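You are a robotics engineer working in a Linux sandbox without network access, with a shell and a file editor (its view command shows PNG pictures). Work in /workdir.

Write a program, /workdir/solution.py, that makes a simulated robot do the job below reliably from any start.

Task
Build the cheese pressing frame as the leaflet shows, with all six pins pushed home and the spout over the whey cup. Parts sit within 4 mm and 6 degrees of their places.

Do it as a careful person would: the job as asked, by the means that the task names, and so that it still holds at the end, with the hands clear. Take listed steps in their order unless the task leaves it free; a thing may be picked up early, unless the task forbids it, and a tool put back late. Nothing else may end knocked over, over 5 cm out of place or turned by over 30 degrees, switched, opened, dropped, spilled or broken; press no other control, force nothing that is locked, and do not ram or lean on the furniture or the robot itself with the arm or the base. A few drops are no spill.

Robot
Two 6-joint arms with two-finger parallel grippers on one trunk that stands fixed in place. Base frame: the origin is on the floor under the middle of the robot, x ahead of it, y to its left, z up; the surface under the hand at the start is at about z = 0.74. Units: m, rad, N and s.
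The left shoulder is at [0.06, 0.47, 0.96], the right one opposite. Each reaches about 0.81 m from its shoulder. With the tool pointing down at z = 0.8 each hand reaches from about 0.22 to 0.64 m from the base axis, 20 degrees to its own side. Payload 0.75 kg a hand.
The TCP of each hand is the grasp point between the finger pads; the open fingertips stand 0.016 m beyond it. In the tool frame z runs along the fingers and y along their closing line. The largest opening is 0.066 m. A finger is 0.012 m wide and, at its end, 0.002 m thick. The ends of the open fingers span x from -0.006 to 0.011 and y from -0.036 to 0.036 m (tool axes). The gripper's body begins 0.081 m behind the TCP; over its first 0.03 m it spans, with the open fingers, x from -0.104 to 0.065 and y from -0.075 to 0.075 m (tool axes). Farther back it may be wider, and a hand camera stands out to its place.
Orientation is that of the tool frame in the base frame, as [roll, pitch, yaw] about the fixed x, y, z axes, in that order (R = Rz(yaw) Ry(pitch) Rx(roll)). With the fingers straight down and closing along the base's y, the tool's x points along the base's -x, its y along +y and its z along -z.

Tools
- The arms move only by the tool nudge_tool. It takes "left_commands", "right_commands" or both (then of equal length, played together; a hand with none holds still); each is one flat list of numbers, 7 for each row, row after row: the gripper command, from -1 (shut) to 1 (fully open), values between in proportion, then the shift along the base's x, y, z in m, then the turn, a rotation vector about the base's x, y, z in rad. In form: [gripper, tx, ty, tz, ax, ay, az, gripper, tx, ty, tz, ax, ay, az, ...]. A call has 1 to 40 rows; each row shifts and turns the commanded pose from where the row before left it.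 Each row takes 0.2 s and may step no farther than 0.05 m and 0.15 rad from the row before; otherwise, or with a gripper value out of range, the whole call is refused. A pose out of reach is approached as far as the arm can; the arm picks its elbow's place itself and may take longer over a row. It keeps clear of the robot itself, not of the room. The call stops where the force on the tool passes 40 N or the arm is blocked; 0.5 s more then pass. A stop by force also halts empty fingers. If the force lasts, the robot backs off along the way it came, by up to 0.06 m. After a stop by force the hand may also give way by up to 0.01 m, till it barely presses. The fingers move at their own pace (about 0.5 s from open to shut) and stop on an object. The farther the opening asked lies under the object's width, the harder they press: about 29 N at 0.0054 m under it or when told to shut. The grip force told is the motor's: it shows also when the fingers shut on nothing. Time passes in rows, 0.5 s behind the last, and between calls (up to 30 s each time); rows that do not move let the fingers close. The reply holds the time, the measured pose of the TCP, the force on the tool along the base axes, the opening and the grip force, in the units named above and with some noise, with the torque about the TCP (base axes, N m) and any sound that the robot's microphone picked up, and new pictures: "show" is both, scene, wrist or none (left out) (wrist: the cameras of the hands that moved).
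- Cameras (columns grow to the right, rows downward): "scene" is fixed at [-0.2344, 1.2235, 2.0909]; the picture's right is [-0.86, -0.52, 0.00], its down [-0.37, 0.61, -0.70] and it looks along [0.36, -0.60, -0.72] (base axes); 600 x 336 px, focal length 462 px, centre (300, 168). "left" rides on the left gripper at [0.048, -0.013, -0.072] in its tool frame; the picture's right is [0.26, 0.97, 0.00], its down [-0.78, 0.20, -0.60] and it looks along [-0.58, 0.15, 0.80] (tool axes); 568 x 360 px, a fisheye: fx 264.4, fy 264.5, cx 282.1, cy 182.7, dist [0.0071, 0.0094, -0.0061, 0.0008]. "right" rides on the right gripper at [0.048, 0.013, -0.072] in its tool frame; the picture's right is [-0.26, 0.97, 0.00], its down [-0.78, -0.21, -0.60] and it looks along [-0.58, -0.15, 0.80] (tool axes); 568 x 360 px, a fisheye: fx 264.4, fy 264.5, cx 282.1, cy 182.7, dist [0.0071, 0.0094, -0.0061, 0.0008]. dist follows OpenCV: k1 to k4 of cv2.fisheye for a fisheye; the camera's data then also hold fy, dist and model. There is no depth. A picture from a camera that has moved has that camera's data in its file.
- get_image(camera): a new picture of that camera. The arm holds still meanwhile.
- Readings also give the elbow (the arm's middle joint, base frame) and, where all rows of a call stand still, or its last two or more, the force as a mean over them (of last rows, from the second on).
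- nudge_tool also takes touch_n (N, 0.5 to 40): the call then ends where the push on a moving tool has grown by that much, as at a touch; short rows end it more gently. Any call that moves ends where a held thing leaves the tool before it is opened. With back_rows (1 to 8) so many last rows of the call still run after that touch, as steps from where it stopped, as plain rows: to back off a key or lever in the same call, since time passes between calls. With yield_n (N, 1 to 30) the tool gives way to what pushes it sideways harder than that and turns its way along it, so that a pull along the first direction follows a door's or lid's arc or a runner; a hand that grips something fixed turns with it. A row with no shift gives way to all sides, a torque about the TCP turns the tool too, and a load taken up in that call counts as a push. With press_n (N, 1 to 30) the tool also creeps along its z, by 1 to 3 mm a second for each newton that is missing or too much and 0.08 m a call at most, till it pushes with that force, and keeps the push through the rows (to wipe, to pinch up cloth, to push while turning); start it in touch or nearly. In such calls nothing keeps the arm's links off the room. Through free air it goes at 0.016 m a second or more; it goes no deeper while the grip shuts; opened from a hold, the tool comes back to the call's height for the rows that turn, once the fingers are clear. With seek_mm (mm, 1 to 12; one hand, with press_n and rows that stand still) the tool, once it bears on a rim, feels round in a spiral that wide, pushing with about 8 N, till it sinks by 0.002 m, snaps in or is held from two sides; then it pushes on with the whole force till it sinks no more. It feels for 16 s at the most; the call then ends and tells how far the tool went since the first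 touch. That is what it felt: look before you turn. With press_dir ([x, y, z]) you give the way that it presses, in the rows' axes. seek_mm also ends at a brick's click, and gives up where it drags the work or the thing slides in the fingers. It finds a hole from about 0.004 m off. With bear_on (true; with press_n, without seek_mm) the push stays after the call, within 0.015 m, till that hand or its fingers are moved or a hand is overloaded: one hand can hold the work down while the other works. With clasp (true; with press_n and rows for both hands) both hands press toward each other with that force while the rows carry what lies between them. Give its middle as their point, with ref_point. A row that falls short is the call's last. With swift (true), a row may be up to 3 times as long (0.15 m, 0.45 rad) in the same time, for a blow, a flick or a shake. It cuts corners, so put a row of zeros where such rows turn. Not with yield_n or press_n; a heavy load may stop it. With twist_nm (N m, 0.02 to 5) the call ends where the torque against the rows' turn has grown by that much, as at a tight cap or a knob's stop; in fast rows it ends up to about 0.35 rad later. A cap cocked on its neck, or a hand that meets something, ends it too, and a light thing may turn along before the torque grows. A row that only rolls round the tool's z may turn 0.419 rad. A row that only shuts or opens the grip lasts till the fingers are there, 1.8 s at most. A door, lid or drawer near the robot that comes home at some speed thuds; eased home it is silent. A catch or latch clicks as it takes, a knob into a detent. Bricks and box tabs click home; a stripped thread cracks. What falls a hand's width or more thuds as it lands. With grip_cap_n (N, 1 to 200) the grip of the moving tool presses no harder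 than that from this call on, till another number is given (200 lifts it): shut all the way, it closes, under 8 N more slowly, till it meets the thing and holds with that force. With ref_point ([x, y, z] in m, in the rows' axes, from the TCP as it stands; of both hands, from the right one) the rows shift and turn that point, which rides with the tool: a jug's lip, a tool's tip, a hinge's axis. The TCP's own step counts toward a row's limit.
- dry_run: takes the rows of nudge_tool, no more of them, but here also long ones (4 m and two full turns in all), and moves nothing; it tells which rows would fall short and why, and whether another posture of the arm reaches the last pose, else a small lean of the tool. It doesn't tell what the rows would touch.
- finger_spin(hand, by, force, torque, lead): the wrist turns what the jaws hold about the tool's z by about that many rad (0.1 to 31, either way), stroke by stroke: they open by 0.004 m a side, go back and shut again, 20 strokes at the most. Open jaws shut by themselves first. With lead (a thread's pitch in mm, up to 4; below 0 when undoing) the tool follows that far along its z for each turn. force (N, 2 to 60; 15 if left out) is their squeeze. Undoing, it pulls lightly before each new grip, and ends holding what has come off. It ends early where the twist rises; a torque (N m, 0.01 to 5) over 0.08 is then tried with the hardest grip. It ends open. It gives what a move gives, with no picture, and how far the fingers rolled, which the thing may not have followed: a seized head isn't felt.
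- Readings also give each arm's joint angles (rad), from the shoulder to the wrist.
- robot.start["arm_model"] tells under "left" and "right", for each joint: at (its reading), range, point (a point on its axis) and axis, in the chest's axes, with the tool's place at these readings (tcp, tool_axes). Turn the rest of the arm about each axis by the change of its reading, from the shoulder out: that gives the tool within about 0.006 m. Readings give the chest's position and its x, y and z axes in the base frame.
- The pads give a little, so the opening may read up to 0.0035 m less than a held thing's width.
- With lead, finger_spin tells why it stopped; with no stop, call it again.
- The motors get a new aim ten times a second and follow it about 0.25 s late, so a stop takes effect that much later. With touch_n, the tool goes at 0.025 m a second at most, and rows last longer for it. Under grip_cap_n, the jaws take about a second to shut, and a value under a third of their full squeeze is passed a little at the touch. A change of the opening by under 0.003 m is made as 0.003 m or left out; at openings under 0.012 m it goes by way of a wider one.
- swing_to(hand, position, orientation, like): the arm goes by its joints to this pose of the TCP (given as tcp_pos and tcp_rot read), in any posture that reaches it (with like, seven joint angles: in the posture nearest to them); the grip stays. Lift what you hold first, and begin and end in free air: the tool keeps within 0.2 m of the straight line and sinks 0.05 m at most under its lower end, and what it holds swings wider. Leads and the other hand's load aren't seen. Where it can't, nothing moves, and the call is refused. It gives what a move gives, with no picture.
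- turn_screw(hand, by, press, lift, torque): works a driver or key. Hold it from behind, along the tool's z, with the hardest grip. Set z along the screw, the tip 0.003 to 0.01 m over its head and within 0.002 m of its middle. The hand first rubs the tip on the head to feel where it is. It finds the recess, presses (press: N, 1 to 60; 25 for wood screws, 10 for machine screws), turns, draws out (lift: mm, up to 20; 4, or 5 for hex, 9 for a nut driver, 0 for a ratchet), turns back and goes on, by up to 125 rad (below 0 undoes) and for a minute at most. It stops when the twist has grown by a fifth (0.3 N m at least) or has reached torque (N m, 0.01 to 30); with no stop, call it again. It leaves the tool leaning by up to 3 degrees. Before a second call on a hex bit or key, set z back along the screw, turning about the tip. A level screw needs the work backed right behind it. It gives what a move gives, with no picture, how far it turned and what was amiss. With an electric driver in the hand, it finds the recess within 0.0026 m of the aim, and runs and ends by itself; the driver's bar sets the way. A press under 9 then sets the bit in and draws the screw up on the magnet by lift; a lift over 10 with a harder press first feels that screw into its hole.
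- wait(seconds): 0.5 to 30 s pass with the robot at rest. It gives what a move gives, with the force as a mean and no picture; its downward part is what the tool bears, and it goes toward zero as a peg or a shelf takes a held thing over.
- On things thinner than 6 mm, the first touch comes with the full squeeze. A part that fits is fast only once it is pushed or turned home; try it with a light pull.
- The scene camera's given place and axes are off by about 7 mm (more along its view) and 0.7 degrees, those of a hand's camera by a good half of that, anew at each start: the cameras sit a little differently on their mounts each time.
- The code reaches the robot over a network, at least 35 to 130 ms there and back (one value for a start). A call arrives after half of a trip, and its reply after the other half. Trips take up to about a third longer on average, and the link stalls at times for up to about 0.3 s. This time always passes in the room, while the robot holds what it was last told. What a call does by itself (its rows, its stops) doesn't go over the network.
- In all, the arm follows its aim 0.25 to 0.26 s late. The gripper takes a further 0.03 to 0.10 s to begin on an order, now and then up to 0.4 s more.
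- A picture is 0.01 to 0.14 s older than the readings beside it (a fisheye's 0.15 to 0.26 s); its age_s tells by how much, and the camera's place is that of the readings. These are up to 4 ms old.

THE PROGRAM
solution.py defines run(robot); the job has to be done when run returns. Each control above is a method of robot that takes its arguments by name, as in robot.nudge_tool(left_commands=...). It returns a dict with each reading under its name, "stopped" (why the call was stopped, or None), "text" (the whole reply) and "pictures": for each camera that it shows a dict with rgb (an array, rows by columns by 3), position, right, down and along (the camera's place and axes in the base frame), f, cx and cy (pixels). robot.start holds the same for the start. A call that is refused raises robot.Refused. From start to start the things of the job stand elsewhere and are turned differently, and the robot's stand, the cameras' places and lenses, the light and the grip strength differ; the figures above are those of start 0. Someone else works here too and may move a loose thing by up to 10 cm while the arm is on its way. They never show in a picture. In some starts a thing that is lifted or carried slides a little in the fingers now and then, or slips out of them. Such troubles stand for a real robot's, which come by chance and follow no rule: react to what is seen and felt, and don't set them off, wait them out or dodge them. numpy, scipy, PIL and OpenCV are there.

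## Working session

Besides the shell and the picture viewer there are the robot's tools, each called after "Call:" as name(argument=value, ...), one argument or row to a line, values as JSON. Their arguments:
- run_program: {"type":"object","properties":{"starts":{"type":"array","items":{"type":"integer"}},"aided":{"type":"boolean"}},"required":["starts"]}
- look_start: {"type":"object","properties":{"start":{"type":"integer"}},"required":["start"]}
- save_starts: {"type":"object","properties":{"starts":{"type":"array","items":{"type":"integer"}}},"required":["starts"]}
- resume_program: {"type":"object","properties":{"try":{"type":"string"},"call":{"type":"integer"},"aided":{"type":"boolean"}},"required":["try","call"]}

Start 0 reads:
clock: 0.0
left_tcp_pos: [0.331, 0.1213, 1.0043]
left_tcp_rot: [3.131, -0.009, 3.138]
left_wrist_force: [0.0, -0.3, 0.4]
left_moment: [-0.01, -0.05, 0.0]
left_finger_gap: 0.0661
left_grip_force: 0.0
left_joint angles: [0.909, 0.298, 0.0, 1.356, 0.0, 1.501, 0.906]
left_elbow: [0.1491, 0.355, 1.2289]
right_tcp_pos: [0.3213, -0.1451, 1.0209]
right_tcp_rot: [-3.133, -0.009, -3.138]
right_wrist_force: [0.7, 0.6, -0.3]
right_moment: [0.04, -0.02, 0.02]
right_finger_gap: 0.0661
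right_grip_force: 0.1
right_joint angles: [0.892, 0.208, 0.0, 1.433, 0.002, 1.513, 0.887]
right_elbow: [0.1351, -0.3768, 1.241]
chest position: [0.0, 0.0, 0.9601]
chest axes: [[1.0, 0.0, 0.0], [0.0, 1.0, 0.0], [0.0, 0.0, 1.0]]
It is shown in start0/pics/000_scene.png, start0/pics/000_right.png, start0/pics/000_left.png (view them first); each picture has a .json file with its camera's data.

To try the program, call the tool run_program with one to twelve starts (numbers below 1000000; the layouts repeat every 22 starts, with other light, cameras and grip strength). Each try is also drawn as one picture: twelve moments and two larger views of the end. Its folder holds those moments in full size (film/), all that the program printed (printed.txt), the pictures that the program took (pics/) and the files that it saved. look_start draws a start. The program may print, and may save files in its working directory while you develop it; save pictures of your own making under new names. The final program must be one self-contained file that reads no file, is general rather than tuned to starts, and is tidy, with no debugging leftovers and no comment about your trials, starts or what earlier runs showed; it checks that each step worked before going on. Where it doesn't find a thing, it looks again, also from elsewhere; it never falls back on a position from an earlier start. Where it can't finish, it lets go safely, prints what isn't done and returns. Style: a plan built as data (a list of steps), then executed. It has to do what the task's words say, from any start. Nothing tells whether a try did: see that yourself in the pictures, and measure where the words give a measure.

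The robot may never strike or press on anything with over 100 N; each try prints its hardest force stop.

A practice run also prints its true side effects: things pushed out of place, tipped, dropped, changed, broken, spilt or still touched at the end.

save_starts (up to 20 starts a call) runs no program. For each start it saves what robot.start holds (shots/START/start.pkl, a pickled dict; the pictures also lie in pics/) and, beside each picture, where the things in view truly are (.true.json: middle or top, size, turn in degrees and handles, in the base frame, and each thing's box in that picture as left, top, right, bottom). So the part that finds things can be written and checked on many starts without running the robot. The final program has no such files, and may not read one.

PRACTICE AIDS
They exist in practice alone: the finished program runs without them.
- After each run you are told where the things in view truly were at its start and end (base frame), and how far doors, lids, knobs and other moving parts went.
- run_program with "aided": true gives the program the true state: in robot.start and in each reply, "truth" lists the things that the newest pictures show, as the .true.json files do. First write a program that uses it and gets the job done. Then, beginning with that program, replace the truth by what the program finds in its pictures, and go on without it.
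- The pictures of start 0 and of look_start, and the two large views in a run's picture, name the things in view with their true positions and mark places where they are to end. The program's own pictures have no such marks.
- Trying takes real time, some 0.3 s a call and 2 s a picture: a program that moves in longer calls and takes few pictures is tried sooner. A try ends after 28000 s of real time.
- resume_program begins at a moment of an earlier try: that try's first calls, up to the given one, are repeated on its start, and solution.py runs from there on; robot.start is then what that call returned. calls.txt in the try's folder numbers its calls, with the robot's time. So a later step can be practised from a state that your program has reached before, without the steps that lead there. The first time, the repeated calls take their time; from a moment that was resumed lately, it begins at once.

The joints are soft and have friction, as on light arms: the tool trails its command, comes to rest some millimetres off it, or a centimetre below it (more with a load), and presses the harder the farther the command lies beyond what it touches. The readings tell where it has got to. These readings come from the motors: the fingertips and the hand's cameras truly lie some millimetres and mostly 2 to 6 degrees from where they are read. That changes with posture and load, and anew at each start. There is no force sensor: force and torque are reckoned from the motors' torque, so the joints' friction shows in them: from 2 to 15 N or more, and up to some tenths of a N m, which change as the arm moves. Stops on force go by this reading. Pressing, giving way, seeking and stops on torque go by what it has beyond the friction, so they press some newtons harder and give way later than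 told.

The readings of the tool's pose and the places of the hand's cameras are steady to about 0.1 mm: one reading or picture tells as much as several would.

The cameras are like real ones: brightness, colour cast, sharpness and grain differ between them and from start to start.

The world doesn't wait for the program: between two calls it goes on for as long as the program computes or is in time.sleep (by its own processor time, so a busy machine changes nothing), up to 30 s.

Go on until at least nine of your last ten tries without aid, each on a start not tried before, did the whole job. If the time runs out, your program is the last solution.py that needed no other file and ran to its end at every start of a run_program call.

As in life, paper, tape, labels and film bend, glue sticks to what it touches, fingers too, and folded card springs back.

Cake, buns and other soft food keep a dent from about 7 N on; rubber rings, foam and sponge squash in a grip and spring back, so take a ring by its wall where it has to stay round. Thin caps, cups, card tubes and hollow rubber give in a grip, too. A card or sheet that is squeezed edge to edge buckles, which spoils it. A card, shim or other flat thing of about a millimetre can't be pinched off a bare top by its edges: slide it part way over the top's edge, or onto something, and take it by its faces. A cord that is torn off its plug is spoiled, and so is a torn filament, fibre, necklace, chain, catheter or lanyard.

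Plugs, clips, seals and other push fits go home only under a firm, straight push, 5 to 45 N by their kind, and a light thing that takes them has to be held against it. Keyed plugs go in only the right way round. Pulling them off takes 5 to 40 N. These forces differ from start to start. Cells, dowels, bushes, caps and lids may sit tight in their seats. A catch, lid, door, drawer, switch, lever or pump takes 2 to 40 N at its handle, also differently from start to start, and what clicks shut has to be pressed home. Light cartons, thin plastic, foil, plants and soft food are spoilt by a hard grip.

```bash
cd /workdir; ls -laR . | head -50; cat start0/pics/*.json
```

```text
.:
total 16
drwxr-xr-x  4 agent agent 4096 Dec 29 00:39 .
drwxr-xr-x 22 root  root  4096 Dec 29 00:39 ..
drwxr-xr-x  2 agent agent 4096 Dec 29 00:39 pics
drwxr-xr-x  3 agent agent 4096 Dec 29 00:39 start0

./pics:
total 8
drwxr-xr-x 2 agent agent 4096 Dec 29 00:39 .
drwxr-xr-x 4 agent agent 4096 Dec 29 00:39 ..

./start0:
total 12
drwxr-xr-x 3 agent agent 4096 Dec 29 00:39 .
drwxr-xr-x 4 agent agent 4096 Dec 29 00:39 ..
drwxr-xr-x 2 agent agent 4096 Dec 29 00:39 pics

./start0/pics:
total 1000
drwxr-xr-x 2 agent agent   4096 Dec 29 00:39 .
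drwxr-xr-x 3 agent agent   4096 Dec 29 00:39 ..
-rw-r--r-- 1 agent agent    274 Jan  1  1970 000_left.json
-rw-r--r-- 1 agent agent 326272 Jan  1  1970 000_left.png
-rw-r--r-- 1 agent agent    276 Jan  1  1970 000_right.json
-rw-r--r-- 1 agent agent 341932 Jan  1  1970 000_right.png
-rw-r--r-- 1 agent agent    200 Jan  1  1970 000_scene.json
-rw-r--r-- 1 agent agent 329676 Jan  1  1970 000_scene.png
{"position": [0.2833, 0.1083, 1.0768], "right": [-0.2523, 0.9675, 0.0117], "down": [0.7814, 0.1966, 0.5923], "along": [0.5708, 0.1586, -0.8056], "f": 264.4, "cx": 282.1, "cy": 182.7, "fy": 264.5, "dist": [0.0071, 0.0094, -0.0061, 0.0008], "model": "fisheye", "age_s": 0.232}{"position": [0.2734, -0.1319, 1.0921], "right": [0.2515, 0.9678, -0.0109], "down": [0.782, -0.1966, 0.5914], "along": [0.5703, -0.1573, -0.8063], "f": 264.4, "cx": 282.1, "cy": 182.7, "fy": 264.5, "dist": [0.0071, 0.0094, -0.0061, 0.0008], "model": "fisheye", "age_s": 0.224}{"position": [-0.2344, 1.2235, 2.0909], "right": [-0.8555, -0.5178, 0.0], "down": [-0.3706, 0.6122, -0.6985], "along": [0.3617, -0.5975, -0.7156], "f": 461.6, "cx": 300.0, "cy": 168.0, "age_s": 0.041}
```

View /workdir/start0/pics/000_scene.png

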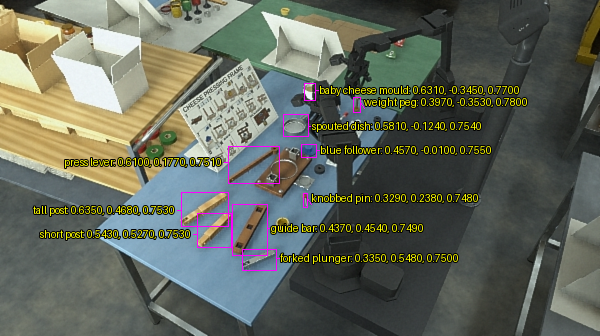

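View /workdir/start0/pics/000_right.png

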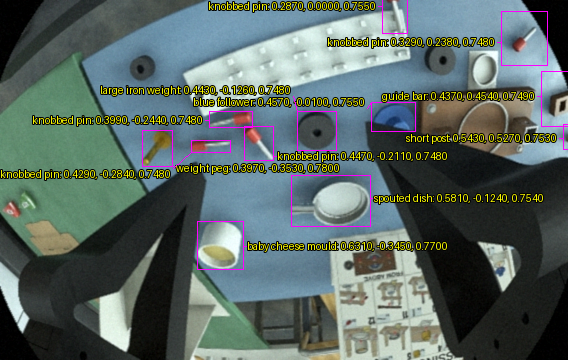

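View /workdir/start0/pics/000_left.png

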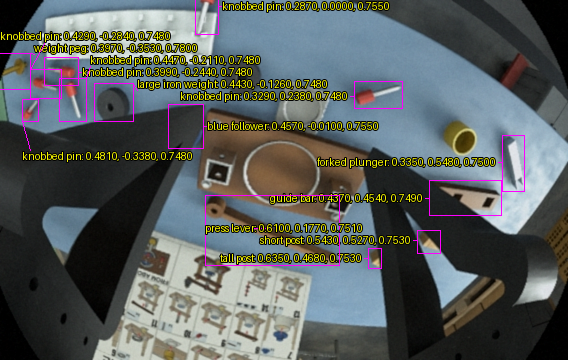

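Call:
save_starts(
  starts=[0,1,2,3,4,5,6,7,8,9,10,11,12,13,14,15,16,17,18,19],
)

```text
shots/0: start.pkl, pics/000_scene.true.json, pics/000_right.true.json, pics/000_left.true.json
shots/1: start.pkl, pics/000_scene.true.json, pics/000_right.true.json, pics/000_left.true.json
shots/2: start.pkl, pics/000_scene.true.json, pics/000_right.true.json, pics/000_left.true.json
shots/3: start.pkl, pics/000_scene.true.json, pics/000_right.true.json, pics/000_left.true.json
shots/4: start.pkl, pics/000_scene.true.json, pics/000_right.true.json, pics/000_left.true.json
shots/5: start.pkl, pics/000_scene.true.json, pics/000_right.true.json, pics/000_left.true.json
shots/6: start.pkl, pics/000_scene.true.json, pics/000_right.true.json, pics/000_left.true.json
shots/7: start.pkl, pics/000_scene.true.json, pics/000_right.true.json, pics/000_left.true.json
shots/8: start.pkl, pics/000_scene.true.json, pics/000_right.true.json, pics/000_left.true.json
shots/9: start.pkl, pics/000_scene.true.json, pics/000_right.true.json, pics/000_left.true.json
shots/10: start.pkl, pics/000_scene.true.json, pics/000_right.true.json, pics/000_left.true.json
shots/11: start.pkl, pics/000_scene.true.json, pics/000_right.true.json, pics/000_left.true.json
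shots/12: start.pkl, pics/000_scene.true.json, pics/000_right.true.json, pics/000_left.true.json
shots/13: start.pkl, pics/000_scene.true.json, pics/000_right.true.json, pics/000_left.true.json
shots/14: start.pkl, pics/000_scene.true.json, pics/000_right.true.json, pics/000_left.true.json
shots/15: start.pkl, pics/000_scene.true.json, pics/000_right.true.json, pics/000_left.true.json
shots/16: start.pkl, pics/000_scene.true.json, pics/000_right.true.json, pics/000_left.true.json
shots/17: start.pkl, pics/000_scene.true.json, pics/000_right.true.json, pics/000_left.true.json
shots/18: start.pkl, pics/000_scene.true.json, pics/000_right.true.json, pics/000_left.true.json
shots/19: start.pkl, pics/000_scene.true.json, pics/000_right.true.json, pics/000_left.true.json
```

Call:
look_start(
  start=1,
)

```text
clock: 0.0
left_tcp_pos: [0.3493, 0.0414, 0.9705]
left_tcp_rot: [3.126, -0.009, 3.137]
left_wrist_force: [0.5, 0.9, 0.0]
left_moment: [0.01, 0.01, -0.02]
left_finger_gap: 0.066
left_grip_force: 0.0
left_joint angles: [0.977, 0.609, 0.0, 0.967, -0.002, 1.583, 0.97]
left_elbow: [0.1841, 0.287, 1.1719]
right_tcp_pos: [0.4519, -0.3874, 1.004]
right_tcp_rot: [-3.136, -0.014, -3.14]
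right_wrist_force: [-1.2, -0.1, 0.2]
right_moment: [-0.03, -0.05, 0.0]
right_finger_gap: 0.066
right_grip_force: 0.1
right_joint angles: [0.209, 0.161, 0.0, 1.553, -0.002, 1.443, 0.208]
right_elbow: [0.1639, -0.4479, 1.247]
chest position: [0.0001, 0.0001, 0.96]
chest axes: [[1.0, -0.0004, 0.0], [0.0004, 1.0, 0.0], [0.0, 0.0, 1.0]]
pictures: runs/002_start1/pics/000_scene.png, runs/002_start1/pics/000_right.png, runs/002_start1/pics/000_left.png
```

```bash
cd /workdir; ls -R shots/0 runs; for f in shots/0/pics/*.true.json; do echo $f; cat $f; echo; done; python3 -c "
import pickle
d=pickle.load(open('shots/0/start.pkl','rb'))
for k,v in d.items():
    if k=='pictures':
        for c,p in v.items():
            print(c,{a:(b.shape if hasattr(b,'shape') and b.ndim>1 else b) for a,b in p.items()})
    else: print(k,':',v)
"; nproc; free -g; python3 -V; pip list 2>/dev/null
```

```text
runs:
002_start1

runs/002_start1:
pics

runs/002_start1/pics:
000_left.json
000_left.png
000_right.json
000_right.png
000_scene.json
000_scene.png

shots/0:
pics
start.pkl

shots/0/pics:
000_left.json
000_left.png
000_left.true.json
000_right.json
000_right.png
000_right.true.json
000_scene.json
000_scene.png
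000_scene.true.json
shots/0/pics/000_left.true.json
{"time_s": 0.0, "things": [{"name": "tall post", "centre": [0.635, 0.468, 0.753], "size": [0.026, 0.026, 0.195], "yaw": 73.0, "tilt": 90, "foot_top_z": [0.74, 0.766], "box": [368, 248, 381, 268]}, {"name": "short post", "centre": [0.543, 0.527, 0.753], "size": [0.026, 0.026, 0.155], "yaw": 86.0, "tilt": 90, "foot_top_z": [0.74, 0.766], "box": [417, 230, 440, 253]}, {"name": "spouted dish", "centre": [0.581, -0.124, 0.754], "size": [0.1, 0.136, 0.029], "yaw": -11.0, "tilt": 0, "foot_top_z": [0.74, 0.769]}, {"name": "baby cheese mould", "centre": [0.631, -0.345, 0.77], "size": [0.076, 0.076, 0.06], "yaw": -77.0, "tilt": 0, "foot_top_z": [0.74, 0.8]}, {"name": "blue follower", "centre": [0.457, -0.01, 0.755], "size": [0.067, 0.067, 0.03], "yaw": -85.0, "tilt": 0, "foot_top_z": [0.74, 0.77], "box": [168, 104, 203, 148]}, {"name": "guide bar", "centre": [0.437, 0.454, 0.749], "size": [0.22, 0.038, 0.018], "yaw": -80.0, "tilt": 0, "foot_top_z": [0.74, 0.758], "box": [429, 180, 501, 215]}, {"name": "forked plunger", "centre": [0.335, 0.548, 0.75], "size": [0.02, 0.02, 0.119], "yaw": -122.0, "tilt": 90, "foot_top_z": [0.74, 0.76], "box": [502, 135, 524, 191]}, {"name": "press lever", "centre": [0.61, 0.177, 0.751], "size": [0.266, 0.032, 0.021], "yaw": -105.0, "tilt": 0, "foot_top_z": [0.74, 0.761], "box": [205, 195, 339, 265]}, {"name": "weight peg", "centre": [0.397, -0.353, 0.78], "size": [0.03, 0.03, 0.081], "yaw": 82.0, "tilt": 0, "foot_top_z": [0.74, 0.821], "box": [-12, 53, 30, 89]}, {"name": "knobbed pin", "centre": [0.287, 0.0, 0.755], "size": [0.016, 0.062, 0.016], "yaw": -89.0, "tilt": 15, "foot_top_z": [0.739, 0.771], "box": [195, -16, 218, 34]}, {"name": "knobbed pin", "centre": [0.329, 0.238, 0.748], "size": [0.016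, 0.062, 0.016], "yaw": 38.0, "tilt": 0, "foot_top_z": [0.74, 0.756], "box": [354, 81, 402, 108]}, {"name": "knobbed pin", "centre": [0.399, -0.244, 0.748], "size": [0.016, 0.062, 0.016], "yaw": -2.0, "tilt": 169, "foot_top_z": [0.738, 0.757], "box": [44, 57, 78, 85]}, {"name": "knobbed pin", "centre": [0.447, -0.211, 0.748], "size": [0.016, 0.062, 0.016], "yaw": -70.0, "tilt": 0, "foot_top_z": [0.74, 0.756], "box": [59, 78, 86, 121]}, {"name": "knobbed pin", "centre": [0.429, -0.284, 0.748], "size": [0.016, 0.062, 0.016], "yaw": -7.0, "tilt": 0, "foot_top_z": [0.74, 0.756], "box": [30, 69, 61, 98]}, {"name": "knobbed pin", "centre": [0.481, -0.338, 0.748], "size": [0.016, 0.062, 0.016], "yaw": 39.0, "tilt": 0, "foot_top_z": [0.74, 0.756], "box": [22, 99, 38, 121]}, {"name": "large iron weight", "centre": [0.443, -0.126, 0.748], "size": [0.054, 0.054, 0.016], "yaw": 128.0, "tilt": 0, "foot_top_z": [0.74, 0.756], "box": [94, 83, 133, 121]}]}
shots/0/pics/000_right.true.json
{"time_s": 0.0, "things": [{"name": "tall post", "centre": [0.635, 0.468, 0.753], "size": [0.026, 0.026, 0.195], "yaw": 73.0, "tilt": 90, "foot_top_z": [0.74, 0.766]}, {"name": "short post", "centre": [0.543, 0.527, 0.753], "size": [0.026, 0.026, 0.155], "yaw": 86.0, "tilt": 90, "foot_top_z": [0.74, 0.766], "box": [563, 124, 585, 149]}, {"name": "spouted dish", "centre": [0.581, -0.124, 0.754], "size": [0.1, 0.136, 0.029], "yaw": -11.0, "tilt": 0, "foot_top_z": [0.74, 0.769], "box": [291, 175, 370, 226]}, {"name": "baby cheese mould", "centre": [0.631, -0.345, 0.77], "size": [0.076, 0.076, 0.06], "yaw": -77.0, "tilt": 0, "foot_top_z": [0.74, 0.8], "box": [197, 221, 243, 269]}, {"name": "blue follower", "centre": [0.457, -0.01, 0.755], "size": [0.067, 0.067, 0.03], "yaw": -85.0, "tilt": 0, "foot_top_z":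 [0.74, 0.77], "box": [371, 102, 415, 131]}, {"name": "guide bar", "centre": [0.437, 0.454, 0.749], "size": [0.22, 0.038, 0.018], "yaw": -80.0, "tilt": 0, "foot_top_z": [0.74, 0.758], "box": [541, 71, 583, 126]}, {"name": "forked plunger", "centre": [0.335, 0.548, 0.75], "size": [0.02, 0.02, 0.119], "yaw": -122.0, "tilt": 90, "foot_top_z": [0.74, 0.76]}, {"name": "press lever", "centre": [0.61, 0.177, 0.751], "size": [0.266, 0.032, 0.021], "yaw": -105.0, "tilt": 0, "foot_top_z": [0.74, 0.761]}, {"name": "weight peg", "centre": [0.397, -0.353, 0.78], "size": [0.03, 0.03, 0.081], "yaw": 82.0, "tilt": 0, "foot_top_z": [0.74, 0.821], "box": [142, 130, 172, 166]}, {"name": "knobbed pin", "centre": [0.287, 0.0, 0.755], "size": [0.016, 0.062, 0.016], "yaw": -89.0, "tilt": 15, "foot_top_z": [0.739, 0.771], "box": [382, -18, 407, 33]}, {"name": "knobbed pin", "centre": [0.329, 0.238, 0.748], "size": [0.016, 0.062, 0.016], "yaw": 38.0, "tilt": 0, "foot_top_z": [0.74, 0.756], "box": [501, 11, 547, 65]}, {"name": "knobbed pin", "centre": [0.399, -0.244, 0.748], "size": [0.016, 0.062, 0.016], "yaw": -2.0, "tilt": 169, "foot_top_z": [0.738, 0.757], "box": [209, 111, 252, 127]}, {"name": "knobbed pin", "centre": [0.447, -0.211, 0.748], "size": [0.016, 0.062, 0.016], "yaw": -70.0, "tilt": 0, "foot_top_z": [0.74, 0.756], "box": [244, 126, 273, 160]}, {"name": "knobbed pin", "centre": [0.429, -0.284, 0.748], "size": [0.016, 0.062, 0.016], "yaw": -7.0, "tilt": 0, "foot_top_z": [0.74, 0.756], "box": [191, 140, 230, 152]}, {"name": "knobbed pin", "centre": [0.481, -0.338, 0.748], "size": [0.016, 0.062, 0.016], "yaw": 39.0, "tilt": 0, "foot_top_z": [0.74, 0.756]}, {"name": "large iron weight", "centre": [0.443, -0.126, 0.748], "size": [0.054, 0.054, 0.016], "yaw": 128.0, "tilt": 0, "foot_top_z":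 [0.74, 0.756], "box": [297, 111, 336, 150]}]}
shots/0/pics/000_scene.true.json
{"time_s": 0.0, "things": [{"name": "tall post", "centre": [0.635, 0.468, 0.753], "size": [0.026, 0.026, 0.195], "yaw": 73.0, "tilt": 90, "foot_top_z": [0.74, 0.766], "box": [181, 192, 228, 226]}, {"name": "short post", "centre": [0.543, 0.527, 0.753], "size": [0.026, 0.026, 0.155], "yaw": 86.0, "tilt": 90, "foot_top_z": [0.74, 0.766], "box": [197, 213, 231, 247]}, {"name": "spouted dish", "centre": [0.581, -0.124, 0.754], "size": [0.1, 0.136, 0.029], "yaw": -11.0, "tilt": 0, "foot_top_z": [0.74, 0.769], "box": [283, 114, 308, 136]}, {"name": "baby cheese mould", "centre": [0.631, -0.345, 0.77], "size": [0.076, 0.076, 0.06], "yaw": -77.0, "tilt": 0, "foot_top_z": [0.74, 0.8], "box": [304, 83, 315, 100]}, {"name": "blue follower", "centre": [0.457, -0.01, 0.755], "size": [0.067, 0.067, 0.03], "yaw": -85.0, "tilt": 0, "foot_top_z": [0.74, 0.77], "box": [301, 144, 316, 157]}, {"name": "guide bar", "centre": [0.437, 0.454, 0.749], "size": [0.22, 0.038, 0.018], "yaw": -80.0, "tilt": 0, "foot_top_z": [0.74, 0.758], "box": [232, 204, 267, 255]}, {"name": "forked plunger", "centre": [0.335, 0.548, 0.75], "size": [0.02, 0.02, 0.119], "yaw": -122.0, "tilt": 90, "foot_top_z": [0.74, 0.76], "box": [242, 249, 276, 270]}, {"name": "press lever", "centre": [0.61, 0.177, 0.751], "size": [0.266, 0.032, 0.021], "yaw": -105.0, "tilt": 0, "foot_top_z": [0.74, 0.761], "box": [228, 146, 279, 183]}, {"name": "weight peg", "centre": [0.397, -0.353, 0.78], "size": [0.03, 0.03, 0.081], "yaw": 82.0, "tilt": 0, "foot_top_z": [0.74, 0.821], "box": [353, 97, 360, 112]}, {"name": "knobbed pin", "centre": [0.287, 0.0, 0.755], "size": [0.016, 0.062, 0.016], "yaw": -89.0, "tilt": 15, "foot_top_z": [0.739, 0.771]}, {"name": "knobbed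 pin", "centre": [0.329, 0.238, 0.748], "size": [0.016, 0.062, 0.016], "yaw": 38.0, "tilt": 0, "foot_top_z": [0.74, 0.756], "box": [303, 193, 307, 207]}, {"name": "knobbed pin", "centre": [0.399, -0.244, 0.748], "size": [0.016, 0.062, 0.016], "yaw": -2.0, "tilt": 169, "foot_top_z": [0.738, 0.757]}, {"name": "knobbed pin", "centre": [0.447, -0.211, 0.748], "size": [0.016, 0.062, 0.016], "yaw": -70.0, "tilt": 0, "foot_top_z": [0.74, 0.756]}, {"name": "knobbed pin", "centre": [0.429, -0.284, 0.748], "size": [0.016, 0.062, 0.016], "yaw": -7.0, "tilt": 0, "foot_top_z": [0.74, 0.756]}, {"name": "knobbed pin", "centre": [0.481, -0.338, 0.748], "size": [0.016, 0.062, 0.016], "yaw": 39.0, "tilt": 0, "foot_top_z": [0.74, 0.756]}, {"name": "large iron weight", "centre": [0.443, -0.126, 0.748], "size": [0.054, 0.054, 0.016], "yaw": 128.0, "tilt": 0, "foot_top_z": [0.74, 0.756]}]}
stopped : None
text : clock: 0.0
left_tcp_pos: [0.331, 0.1213, 1.0043]
left_tcp_rot: [3.131, -0.009, 3.138]
left_wrist_force: [0.0, -0.3, 0.4]
left_moment: [-0.01, -0.05, 0.0]
left_finger_gap: 0.0661
left_grip_force: 0.0
left_joint angles: [0.909, 0.298, 0.0, 1.356, 0.0, 1.501, 0.906]
left_elbow: [0.1491, 0.355, 1.2289]
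right_tcp_pos: [0.3213, -0.1451, 1.0209]
right_tcp_rot: [-3.133, -0.009, -3.138]
right_wrist_force: [0.7, 0.6, -0.3]
right_moment: [0.04, -0.02, 0.02]
right_finger_gap: 0.0661
right_grip_force: 0.1
right_joint angles: [0.892, 0.208, 0.0, 1.433, 0.002, 1.513, 0.887]
right_elbow: [0.1351, -0.3768, 1.241]
chest position: [0.0, 0.0, 0.9601]
chest axes: [[1.0, 0.0, 0.0], [0.0, 1.0, 0.0], [0.0, 0.0, 1.0]]
clock : 0.0
left_tcp_pos : [0.331, 0.1213, 1.0043]
left_tcp_rot : [3.131, -0.009, 3.138]
left_wrist_force : [0.0, -0.3, 0.4]
left_moment : [-0.01, -0.05, 0.0]
left_finger_gap : 0.0661
left_grip_force : 0.0
left_joint angles : [0.909, 0.298, 0.0, 1.356, 0.0, 1.501, 0.906]
left_elbow : [0.1491, 0.355, 1.2289]
right_tcp_pos : [0.3213, -0.1451, 1.0209]
right_tcp_rot : [-3.133, -0.009, -3.138]
right_wrist_force : [0.7, 0.6, -0.3]
right_moment : [0.04, -0.02, 0.02]
right_finger_gap : 0.0661
right_grip_force : 0.1
right_joint angles : [0.892, 0.208, 0.0, 1.433, 0.002, 1.513, 0.887]
right_elbow : [0.1351, -0.3768, 1.241]
chest position : [0.0, 0.0, 0.9601]
chest axes : [[1.0, 0.0, 0.0], [0.0, 1.0, 0.0], [0.0, 0.0, 1.0]]
scene {'position': array([-0.2344,  1.2235,  2.0909]), 'right': array([-0.8555, -0.5178,  0.    ]), 'down': array([-0.3706,  0.6122, -0.6985]), 'along': array([ 0.3617, -0.5975, -0.7156]), 'f': 461.6, 'cx': 300.0, 'cy': 168.0, 'age_s': 0.041, 'rgb': (336, 600, 3)}
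right {'position': array([ 0.2734, -0.1319,  1.0921]), 'right': array([ 0.2515,  0.9678, -0.0109]), 'down': array([ 0.782 , -0.1966,  0.5914]), 'along': array([ 0.5703, -0.1573, -0.8063]), 'f': 264.4, 'cx': 282.1, 'cy': 182.7, 'fy': 264.5, 'dist': array([ 0.0071,  0.0094, -0.0061,  0.0008]), 'model': 'fisheye', 'age_s': 0.224, 'rgb': (360, 568, 3)}
left {'position': array([0.2833, 0.1083, 1.0768]), 'right': array([-0.2523,  0.9675,  0.0117]), 'down': array([0.7814, 0.1966, 0.5923]), 'along': array([ 0.5708,  0.1586, -0.8056]), 'f': 264.4, 'cx': 282.1, 'cy': 182.7, 'fy': 264.5, 'dist': array([ 0.0071,  0.0094, -0.0061,  0.0008]), 'model': 'fisheye', 'age_s': 0.232, 'rgb': (360, 568, 3)}
arm_model : {'left': {'at': [0.91001, 0.29932, 0.0, 1.35525, 0.00052, 1.50081, 0.9053], 'range': [[-3.05433, 3.05433], [-1.81514, 1.22173], [0.0, 0.0], [0.03491, 3.10669], [-3.05433, 3.05433], [-1.8326, 2.19911], [-3.05433, 3.05433]], 'point': [[0.06, 0.47, -0.048], [0.06, 0.47, 0.0], [0.06, 0.47, 0.0], [0.1492, 0.3552, 0.2691], [0.2715, 0.1979, 0.2524], [0.3327, 0.1192, 0.244], [0.3317, 0.1203, 0.1393]], 'axis': [[0.0, 0.0, -1.0], [0.7896, 0.6137, 0.0], [0.0, 0.0, 0.0], [0.7896, 0.6137, 0.0], [-0.6115, 0.7868, 0.0837], [0.7895, 0.6137, -0.0005], [0.0088, -0.0106, 0.9999]], 'slides': [False, False, False, False, False, False, False], 'tcp': [0.331, 0.1213, 0.0443], 'tool_axes': [[-1.0, 0.0039, 0.0081], [0.004, 0.9999, 0.0106], [-0.008, 0.0106, -0.9999]]}, 'right': {'at': [0.89204, 0.20752, 0.0, 1.43204, 0.00227, 1.5139, 0.88698], 'range': [[-3.05433, 3.05433], [-1.81514, 1.22173], [0.0, 0.0], [0.03491, 3.10669], [-3.05433, 3.05433], [-1.8326, 2.19911], [-3.05433, 3.05433]], 'point': [[0.06, -0.47, -0.048], [0.06, -0.47, 0.0], [0.06, -0.47, 0.0], [0.1354, -0.3765, 0.2813], [0.2607, -0.2212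, 0.2675], [0.3233, -0.1436, 0.2606], [0.3223, -0.1444, 0.1559]], 'axis': [[0.0, 0.0, 1.0], [-0.7783, 0.6279, 0.0], [0.0, 0.0, 0.0], [-0.7783, 0.6279, 0.0], [0.6264, 0.7765, -0.0688], [-0.7782, 0.628, 0.0022], [-0.0093, -0.008, -0.9999]], 'slides': [False, False, False, False, False, False, False], 'tcp': [0.3215, -0.1452, 0.0609], 'tool_axes': [[-1.0, -0.0041, 0.0086], [-0.0042, 1.0, -0.0079], [-0.0085, -0.008, -0.9999]]}}
2
               total        used        free      shared  buff/cache   available
Mem:               3           0           3           0           0           3
Swap:              0           0           0
Python 3.13.15
```

View /workdir/runs/002_start1/pics/000_scene.png

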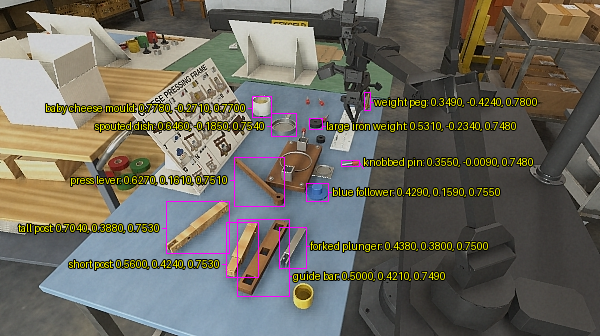

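```bash
cd /workdir; mkdir -p v; python3 -c "
import cv2,numpy as np
for g in range(2):
    ims=[cv2.imread(f'shots/{i}/pics/000_scene.png') for i in range(g*9,g*9+9)]
    cv2.imwrite(f'v/sc{g}.png',np.vstack([np.hstack(ims[r*3:r*3+3]) for r in range(3)]))
import json
for i in range(20):
    print(i,json.load(open(f'shots/{i}/pics/000_scene.json')))
print(cv2.__version__,np.__version__)
import scipy;print(scipy.__version__)
"; which gcc g++ cc; python3 -c "import mujoco" ; python3 -c "import torch"; python3 -c "import sklearn"; python3 -c "import matplotlib"
```

```text
0 {'position': [-0.2344, 1.2235, 2.0909], 'right': [-0.8555, -0.5178, 0.0], 'down': [-0.3706, 0.6122, -0.6985], 'along': [0.3617, -0.5975, -0.7156], 'f': 461.6, 'cx': 300.0, 'cy': 168.0, 'age_s': 0.041}
1 {'position': [0.2745, 0.8835, 1.4294], 'right': [-0.9626, -0.2708, 0.0], 'down': [-0.1679, 0.5967, -0.7847], 'along': [0.2125, -0.7554, -0.6199], 'f': 326.9, 'cx': 300.0, 'cy': 168.0, 'age_s': 0.05}
2 {'position': [0.2009, -0.719, 1.3985], 'right': [0.9614, -0.275, 0.0], 'down': [-0.1686, -0.5895, -0.79], 'along': [0.2172, 0.7595, -0.6131], 'f': 339.3, 'cx': 300.0, 'cy': 168.0, 'age_s': 0.102}
3 {'position': [0.1584, 0.7383, 1.5881], 'right': [-0.9057, -0.424, 0.0], 'down': [-0.3078, 0.6576, -0.6876], 'along': [0.2915, -0.6228, -0.7261], 'f': 336.6, 'cx': 300.0, 'cy': 168.0, 'age_s': 0.082}
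4 {'position': [-0.0694, 0.6464, 2.0055], 'right': [-0.7213, -0.6926, 0.0], 'down': [-0.5607, 0.584, -0.587], 'along': [0.4066, -0.4234, -0.8096], 'f': 443.9, 'cx': 300.0, 'cy': 168.0, 'age_s': 0.125}
5 {'position': [0.1829, -0.4912, 1.7152], 'right': [0.9578, -0.2876, 0.0], 'down': [-0.2373, -0.7901, -0.5652], 'along': [0.1625, 0.5413, -0.825], 'f': 303.6, 'cx': 300.0, 'cy': 168.0, 'age_s': 0.029}
6 {'position': [0.0704, 0.8627, 1.4191], 'right': [-0.8943, -0.4475, 0.0], 'down': [-0.2812, 0.562, -0.7779], 'along': [0.3481, -0.6956, -0.6284], 'f': 384.1, 'cx': 300.0, 'cy': 168.0, 'age_s': 0.041}
7 {'position': [-0.1049, 1.1763, 1.5983], 'right': [-0.8677, -0.4971, 0.0], 'down': [-0.2965, 0.5177, -0.8025], 'along': [0.3989, -0.6964, -0.5966], 'f': 461.6, 'cx': 300.0, 'cy': 168.0, 'age_s': 0.089}
8 {'position': [-0.434, -1.082, 2.0518], 'right': [0.821, -0.5709, 0.0], 'down': [-0.3831, -0.551, -0.7414], 'along': [0.4233, 0.6087, -0.6711], 'f': 461.6, 'cx': 300.0, 'cy': 168.0, 'age_s': 0.069}
9 {'position': [0.1124, 0.9142, 1.6206], 'right': [-0.9281, -0.3723, 0.0], 'down': [-0.2847, 0.7095, -0.6446], 'along': [0.24, -0.5983, -0.7645], 'f': 331.8, 'cx': 300.0, 'cy': 168.0, 'age_s': 0.076}
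10 {'position': [0.199, 0.894, 1.4298], 'right': [-0.9751, -0.2219, 0.0], 'down': [-0.1377, 0.605, -0.7842], 'along': [0.1741, -0.7647, -0.6205], 'f': 334.9, 'cx': 300.0, 'cy': 168.0, 'age_s': 0.046}
11 {'position': [-0.2125, 1.2909, 1.9664], 'right': [-0.9107, -0.413, 0.0], 'down': [-0.2534, 0.5589, -0.7896], 'along': [0.3261, -0.7191, -0.6136], 'f': 461.6, 'cx': 300.0, 'cy': 168.0, 'age_s': 0.026}
12 {'position': [-0.3273, 1.0909, 1.6565], 'right': [-0.8183, -0.5748, 0.0], 'down': [-0.3362, 0.4787, -0.811], 'along': [0.4662, -0.6637, -0.585], 'f': 461.6, 'cx': 300.0, 'cy': 168.0, 'age_s': 0.026}
13 {'position': [0.1787, 0.7264, 1.5104], 'right': [-0.9667, -0.2559, 0.0], 'down': [-0.1775, 0.6705, -0.7204], 'along': [0.1844, -0.6964, -0.6936], 'f': 363.6, 'cx': 300.0, 'cy': 168.0, 'age_s': 0.051}
14 {'position': [0.1511, -0.7795, 1.4443], 'right': [0.9486, -0.3163, 0.0], 'down': [-0.1985, -0.5954, -0.7785], 'along': [0.2463, 0.7385, -0.6277], 'f': 333.9, 'cx': 300.0, 'cy': 168.0, 'age_s': 0.049}
15 {'position': [-0.2648, 0.7127, 1.4768], 'right': [-0.6788, -0.7343, 0.0], 'down': [-0.4072, 0.3764, -0.8322], 'along': [0.6111, -0.5649, -0.5545], 'f': 457.6, 'cx': 300.0, 'cy': 168.0, 'age_s': 0.071}
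16 {'position': [0.0346, 1.2684, 1.6665], 'right': [-0.9386, -0.3449, 0.0], 'down': [-0.2077, 0.5652, -0.7984], 'along': [0.2754, -0.7494, -0.6021], 'f': 461.6, 'cx': 300.0, 'cy': 168.0, 'age_s': 0.027}
17 {'position': [0.1178, -0.7992, 1.4153], 'right': [0.8873, -0.4612, 0.0], 'down': [-0.2886, -0.5553, -0.7799], 'along': [0.3597, 0.692, -0.6259], 'f': 345.6, 'cx': 300.0, 'cy': 168.0, 'age_s': 0.051}
18 {'position': [0.0162, -0.5544, 1.7042], 'right': [0.8468, -0.5319, 0.0], 'down': [-0.4161, -0.6624, -0.623], 'along': [0.3314, 0.5276, -0.7822], 'f': 333.8, 'cx': 300.0, 'cy': 168.0, 'age_s': 0.02}
19 {'position': [-0.275, 1.6332, 1.7804], 'right': [-0.9128, -0.4084, 0.0], 'down': [-0.2082, 0.4653, -0.8603], 'along': [0.3513, -0.7853, -0.5098], 'f': 461.6, 'cx': 300.0, 'cy': 168.0, 'age_s': 0.1}
4.12.0 2.3.5
1.16.1which: no gcc in (/usr/local/sbin:/usr/local/bin:/usr/sbin:/usr/bin:/sbin:/bin)
which: no g++ in (/usr/local/sbin:/usr/local/bin:/usr/sbin:/usr/bin:/sbin:/bin)
which: no cc in (/usr/local/sbin:/usr/local/bin:/usr/sbin:/usr/bin:/sbin:/bin)
Traceback (most recent call last):
  File "<string>", line 1, in <module>
    import torch
ModuleNotFoundError: No module named 'torch'
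Traceback (most recent call last):
  File "<string>", line 1, in <module>
    import sklearn
ModuleNotFoundError: No module named 'sklearn'
Traceback (most recent call last):
  File "<string>", line 1, in <module>
    import matplotlib
ModuleNotFoundError: No module named 'matplotlib'
```

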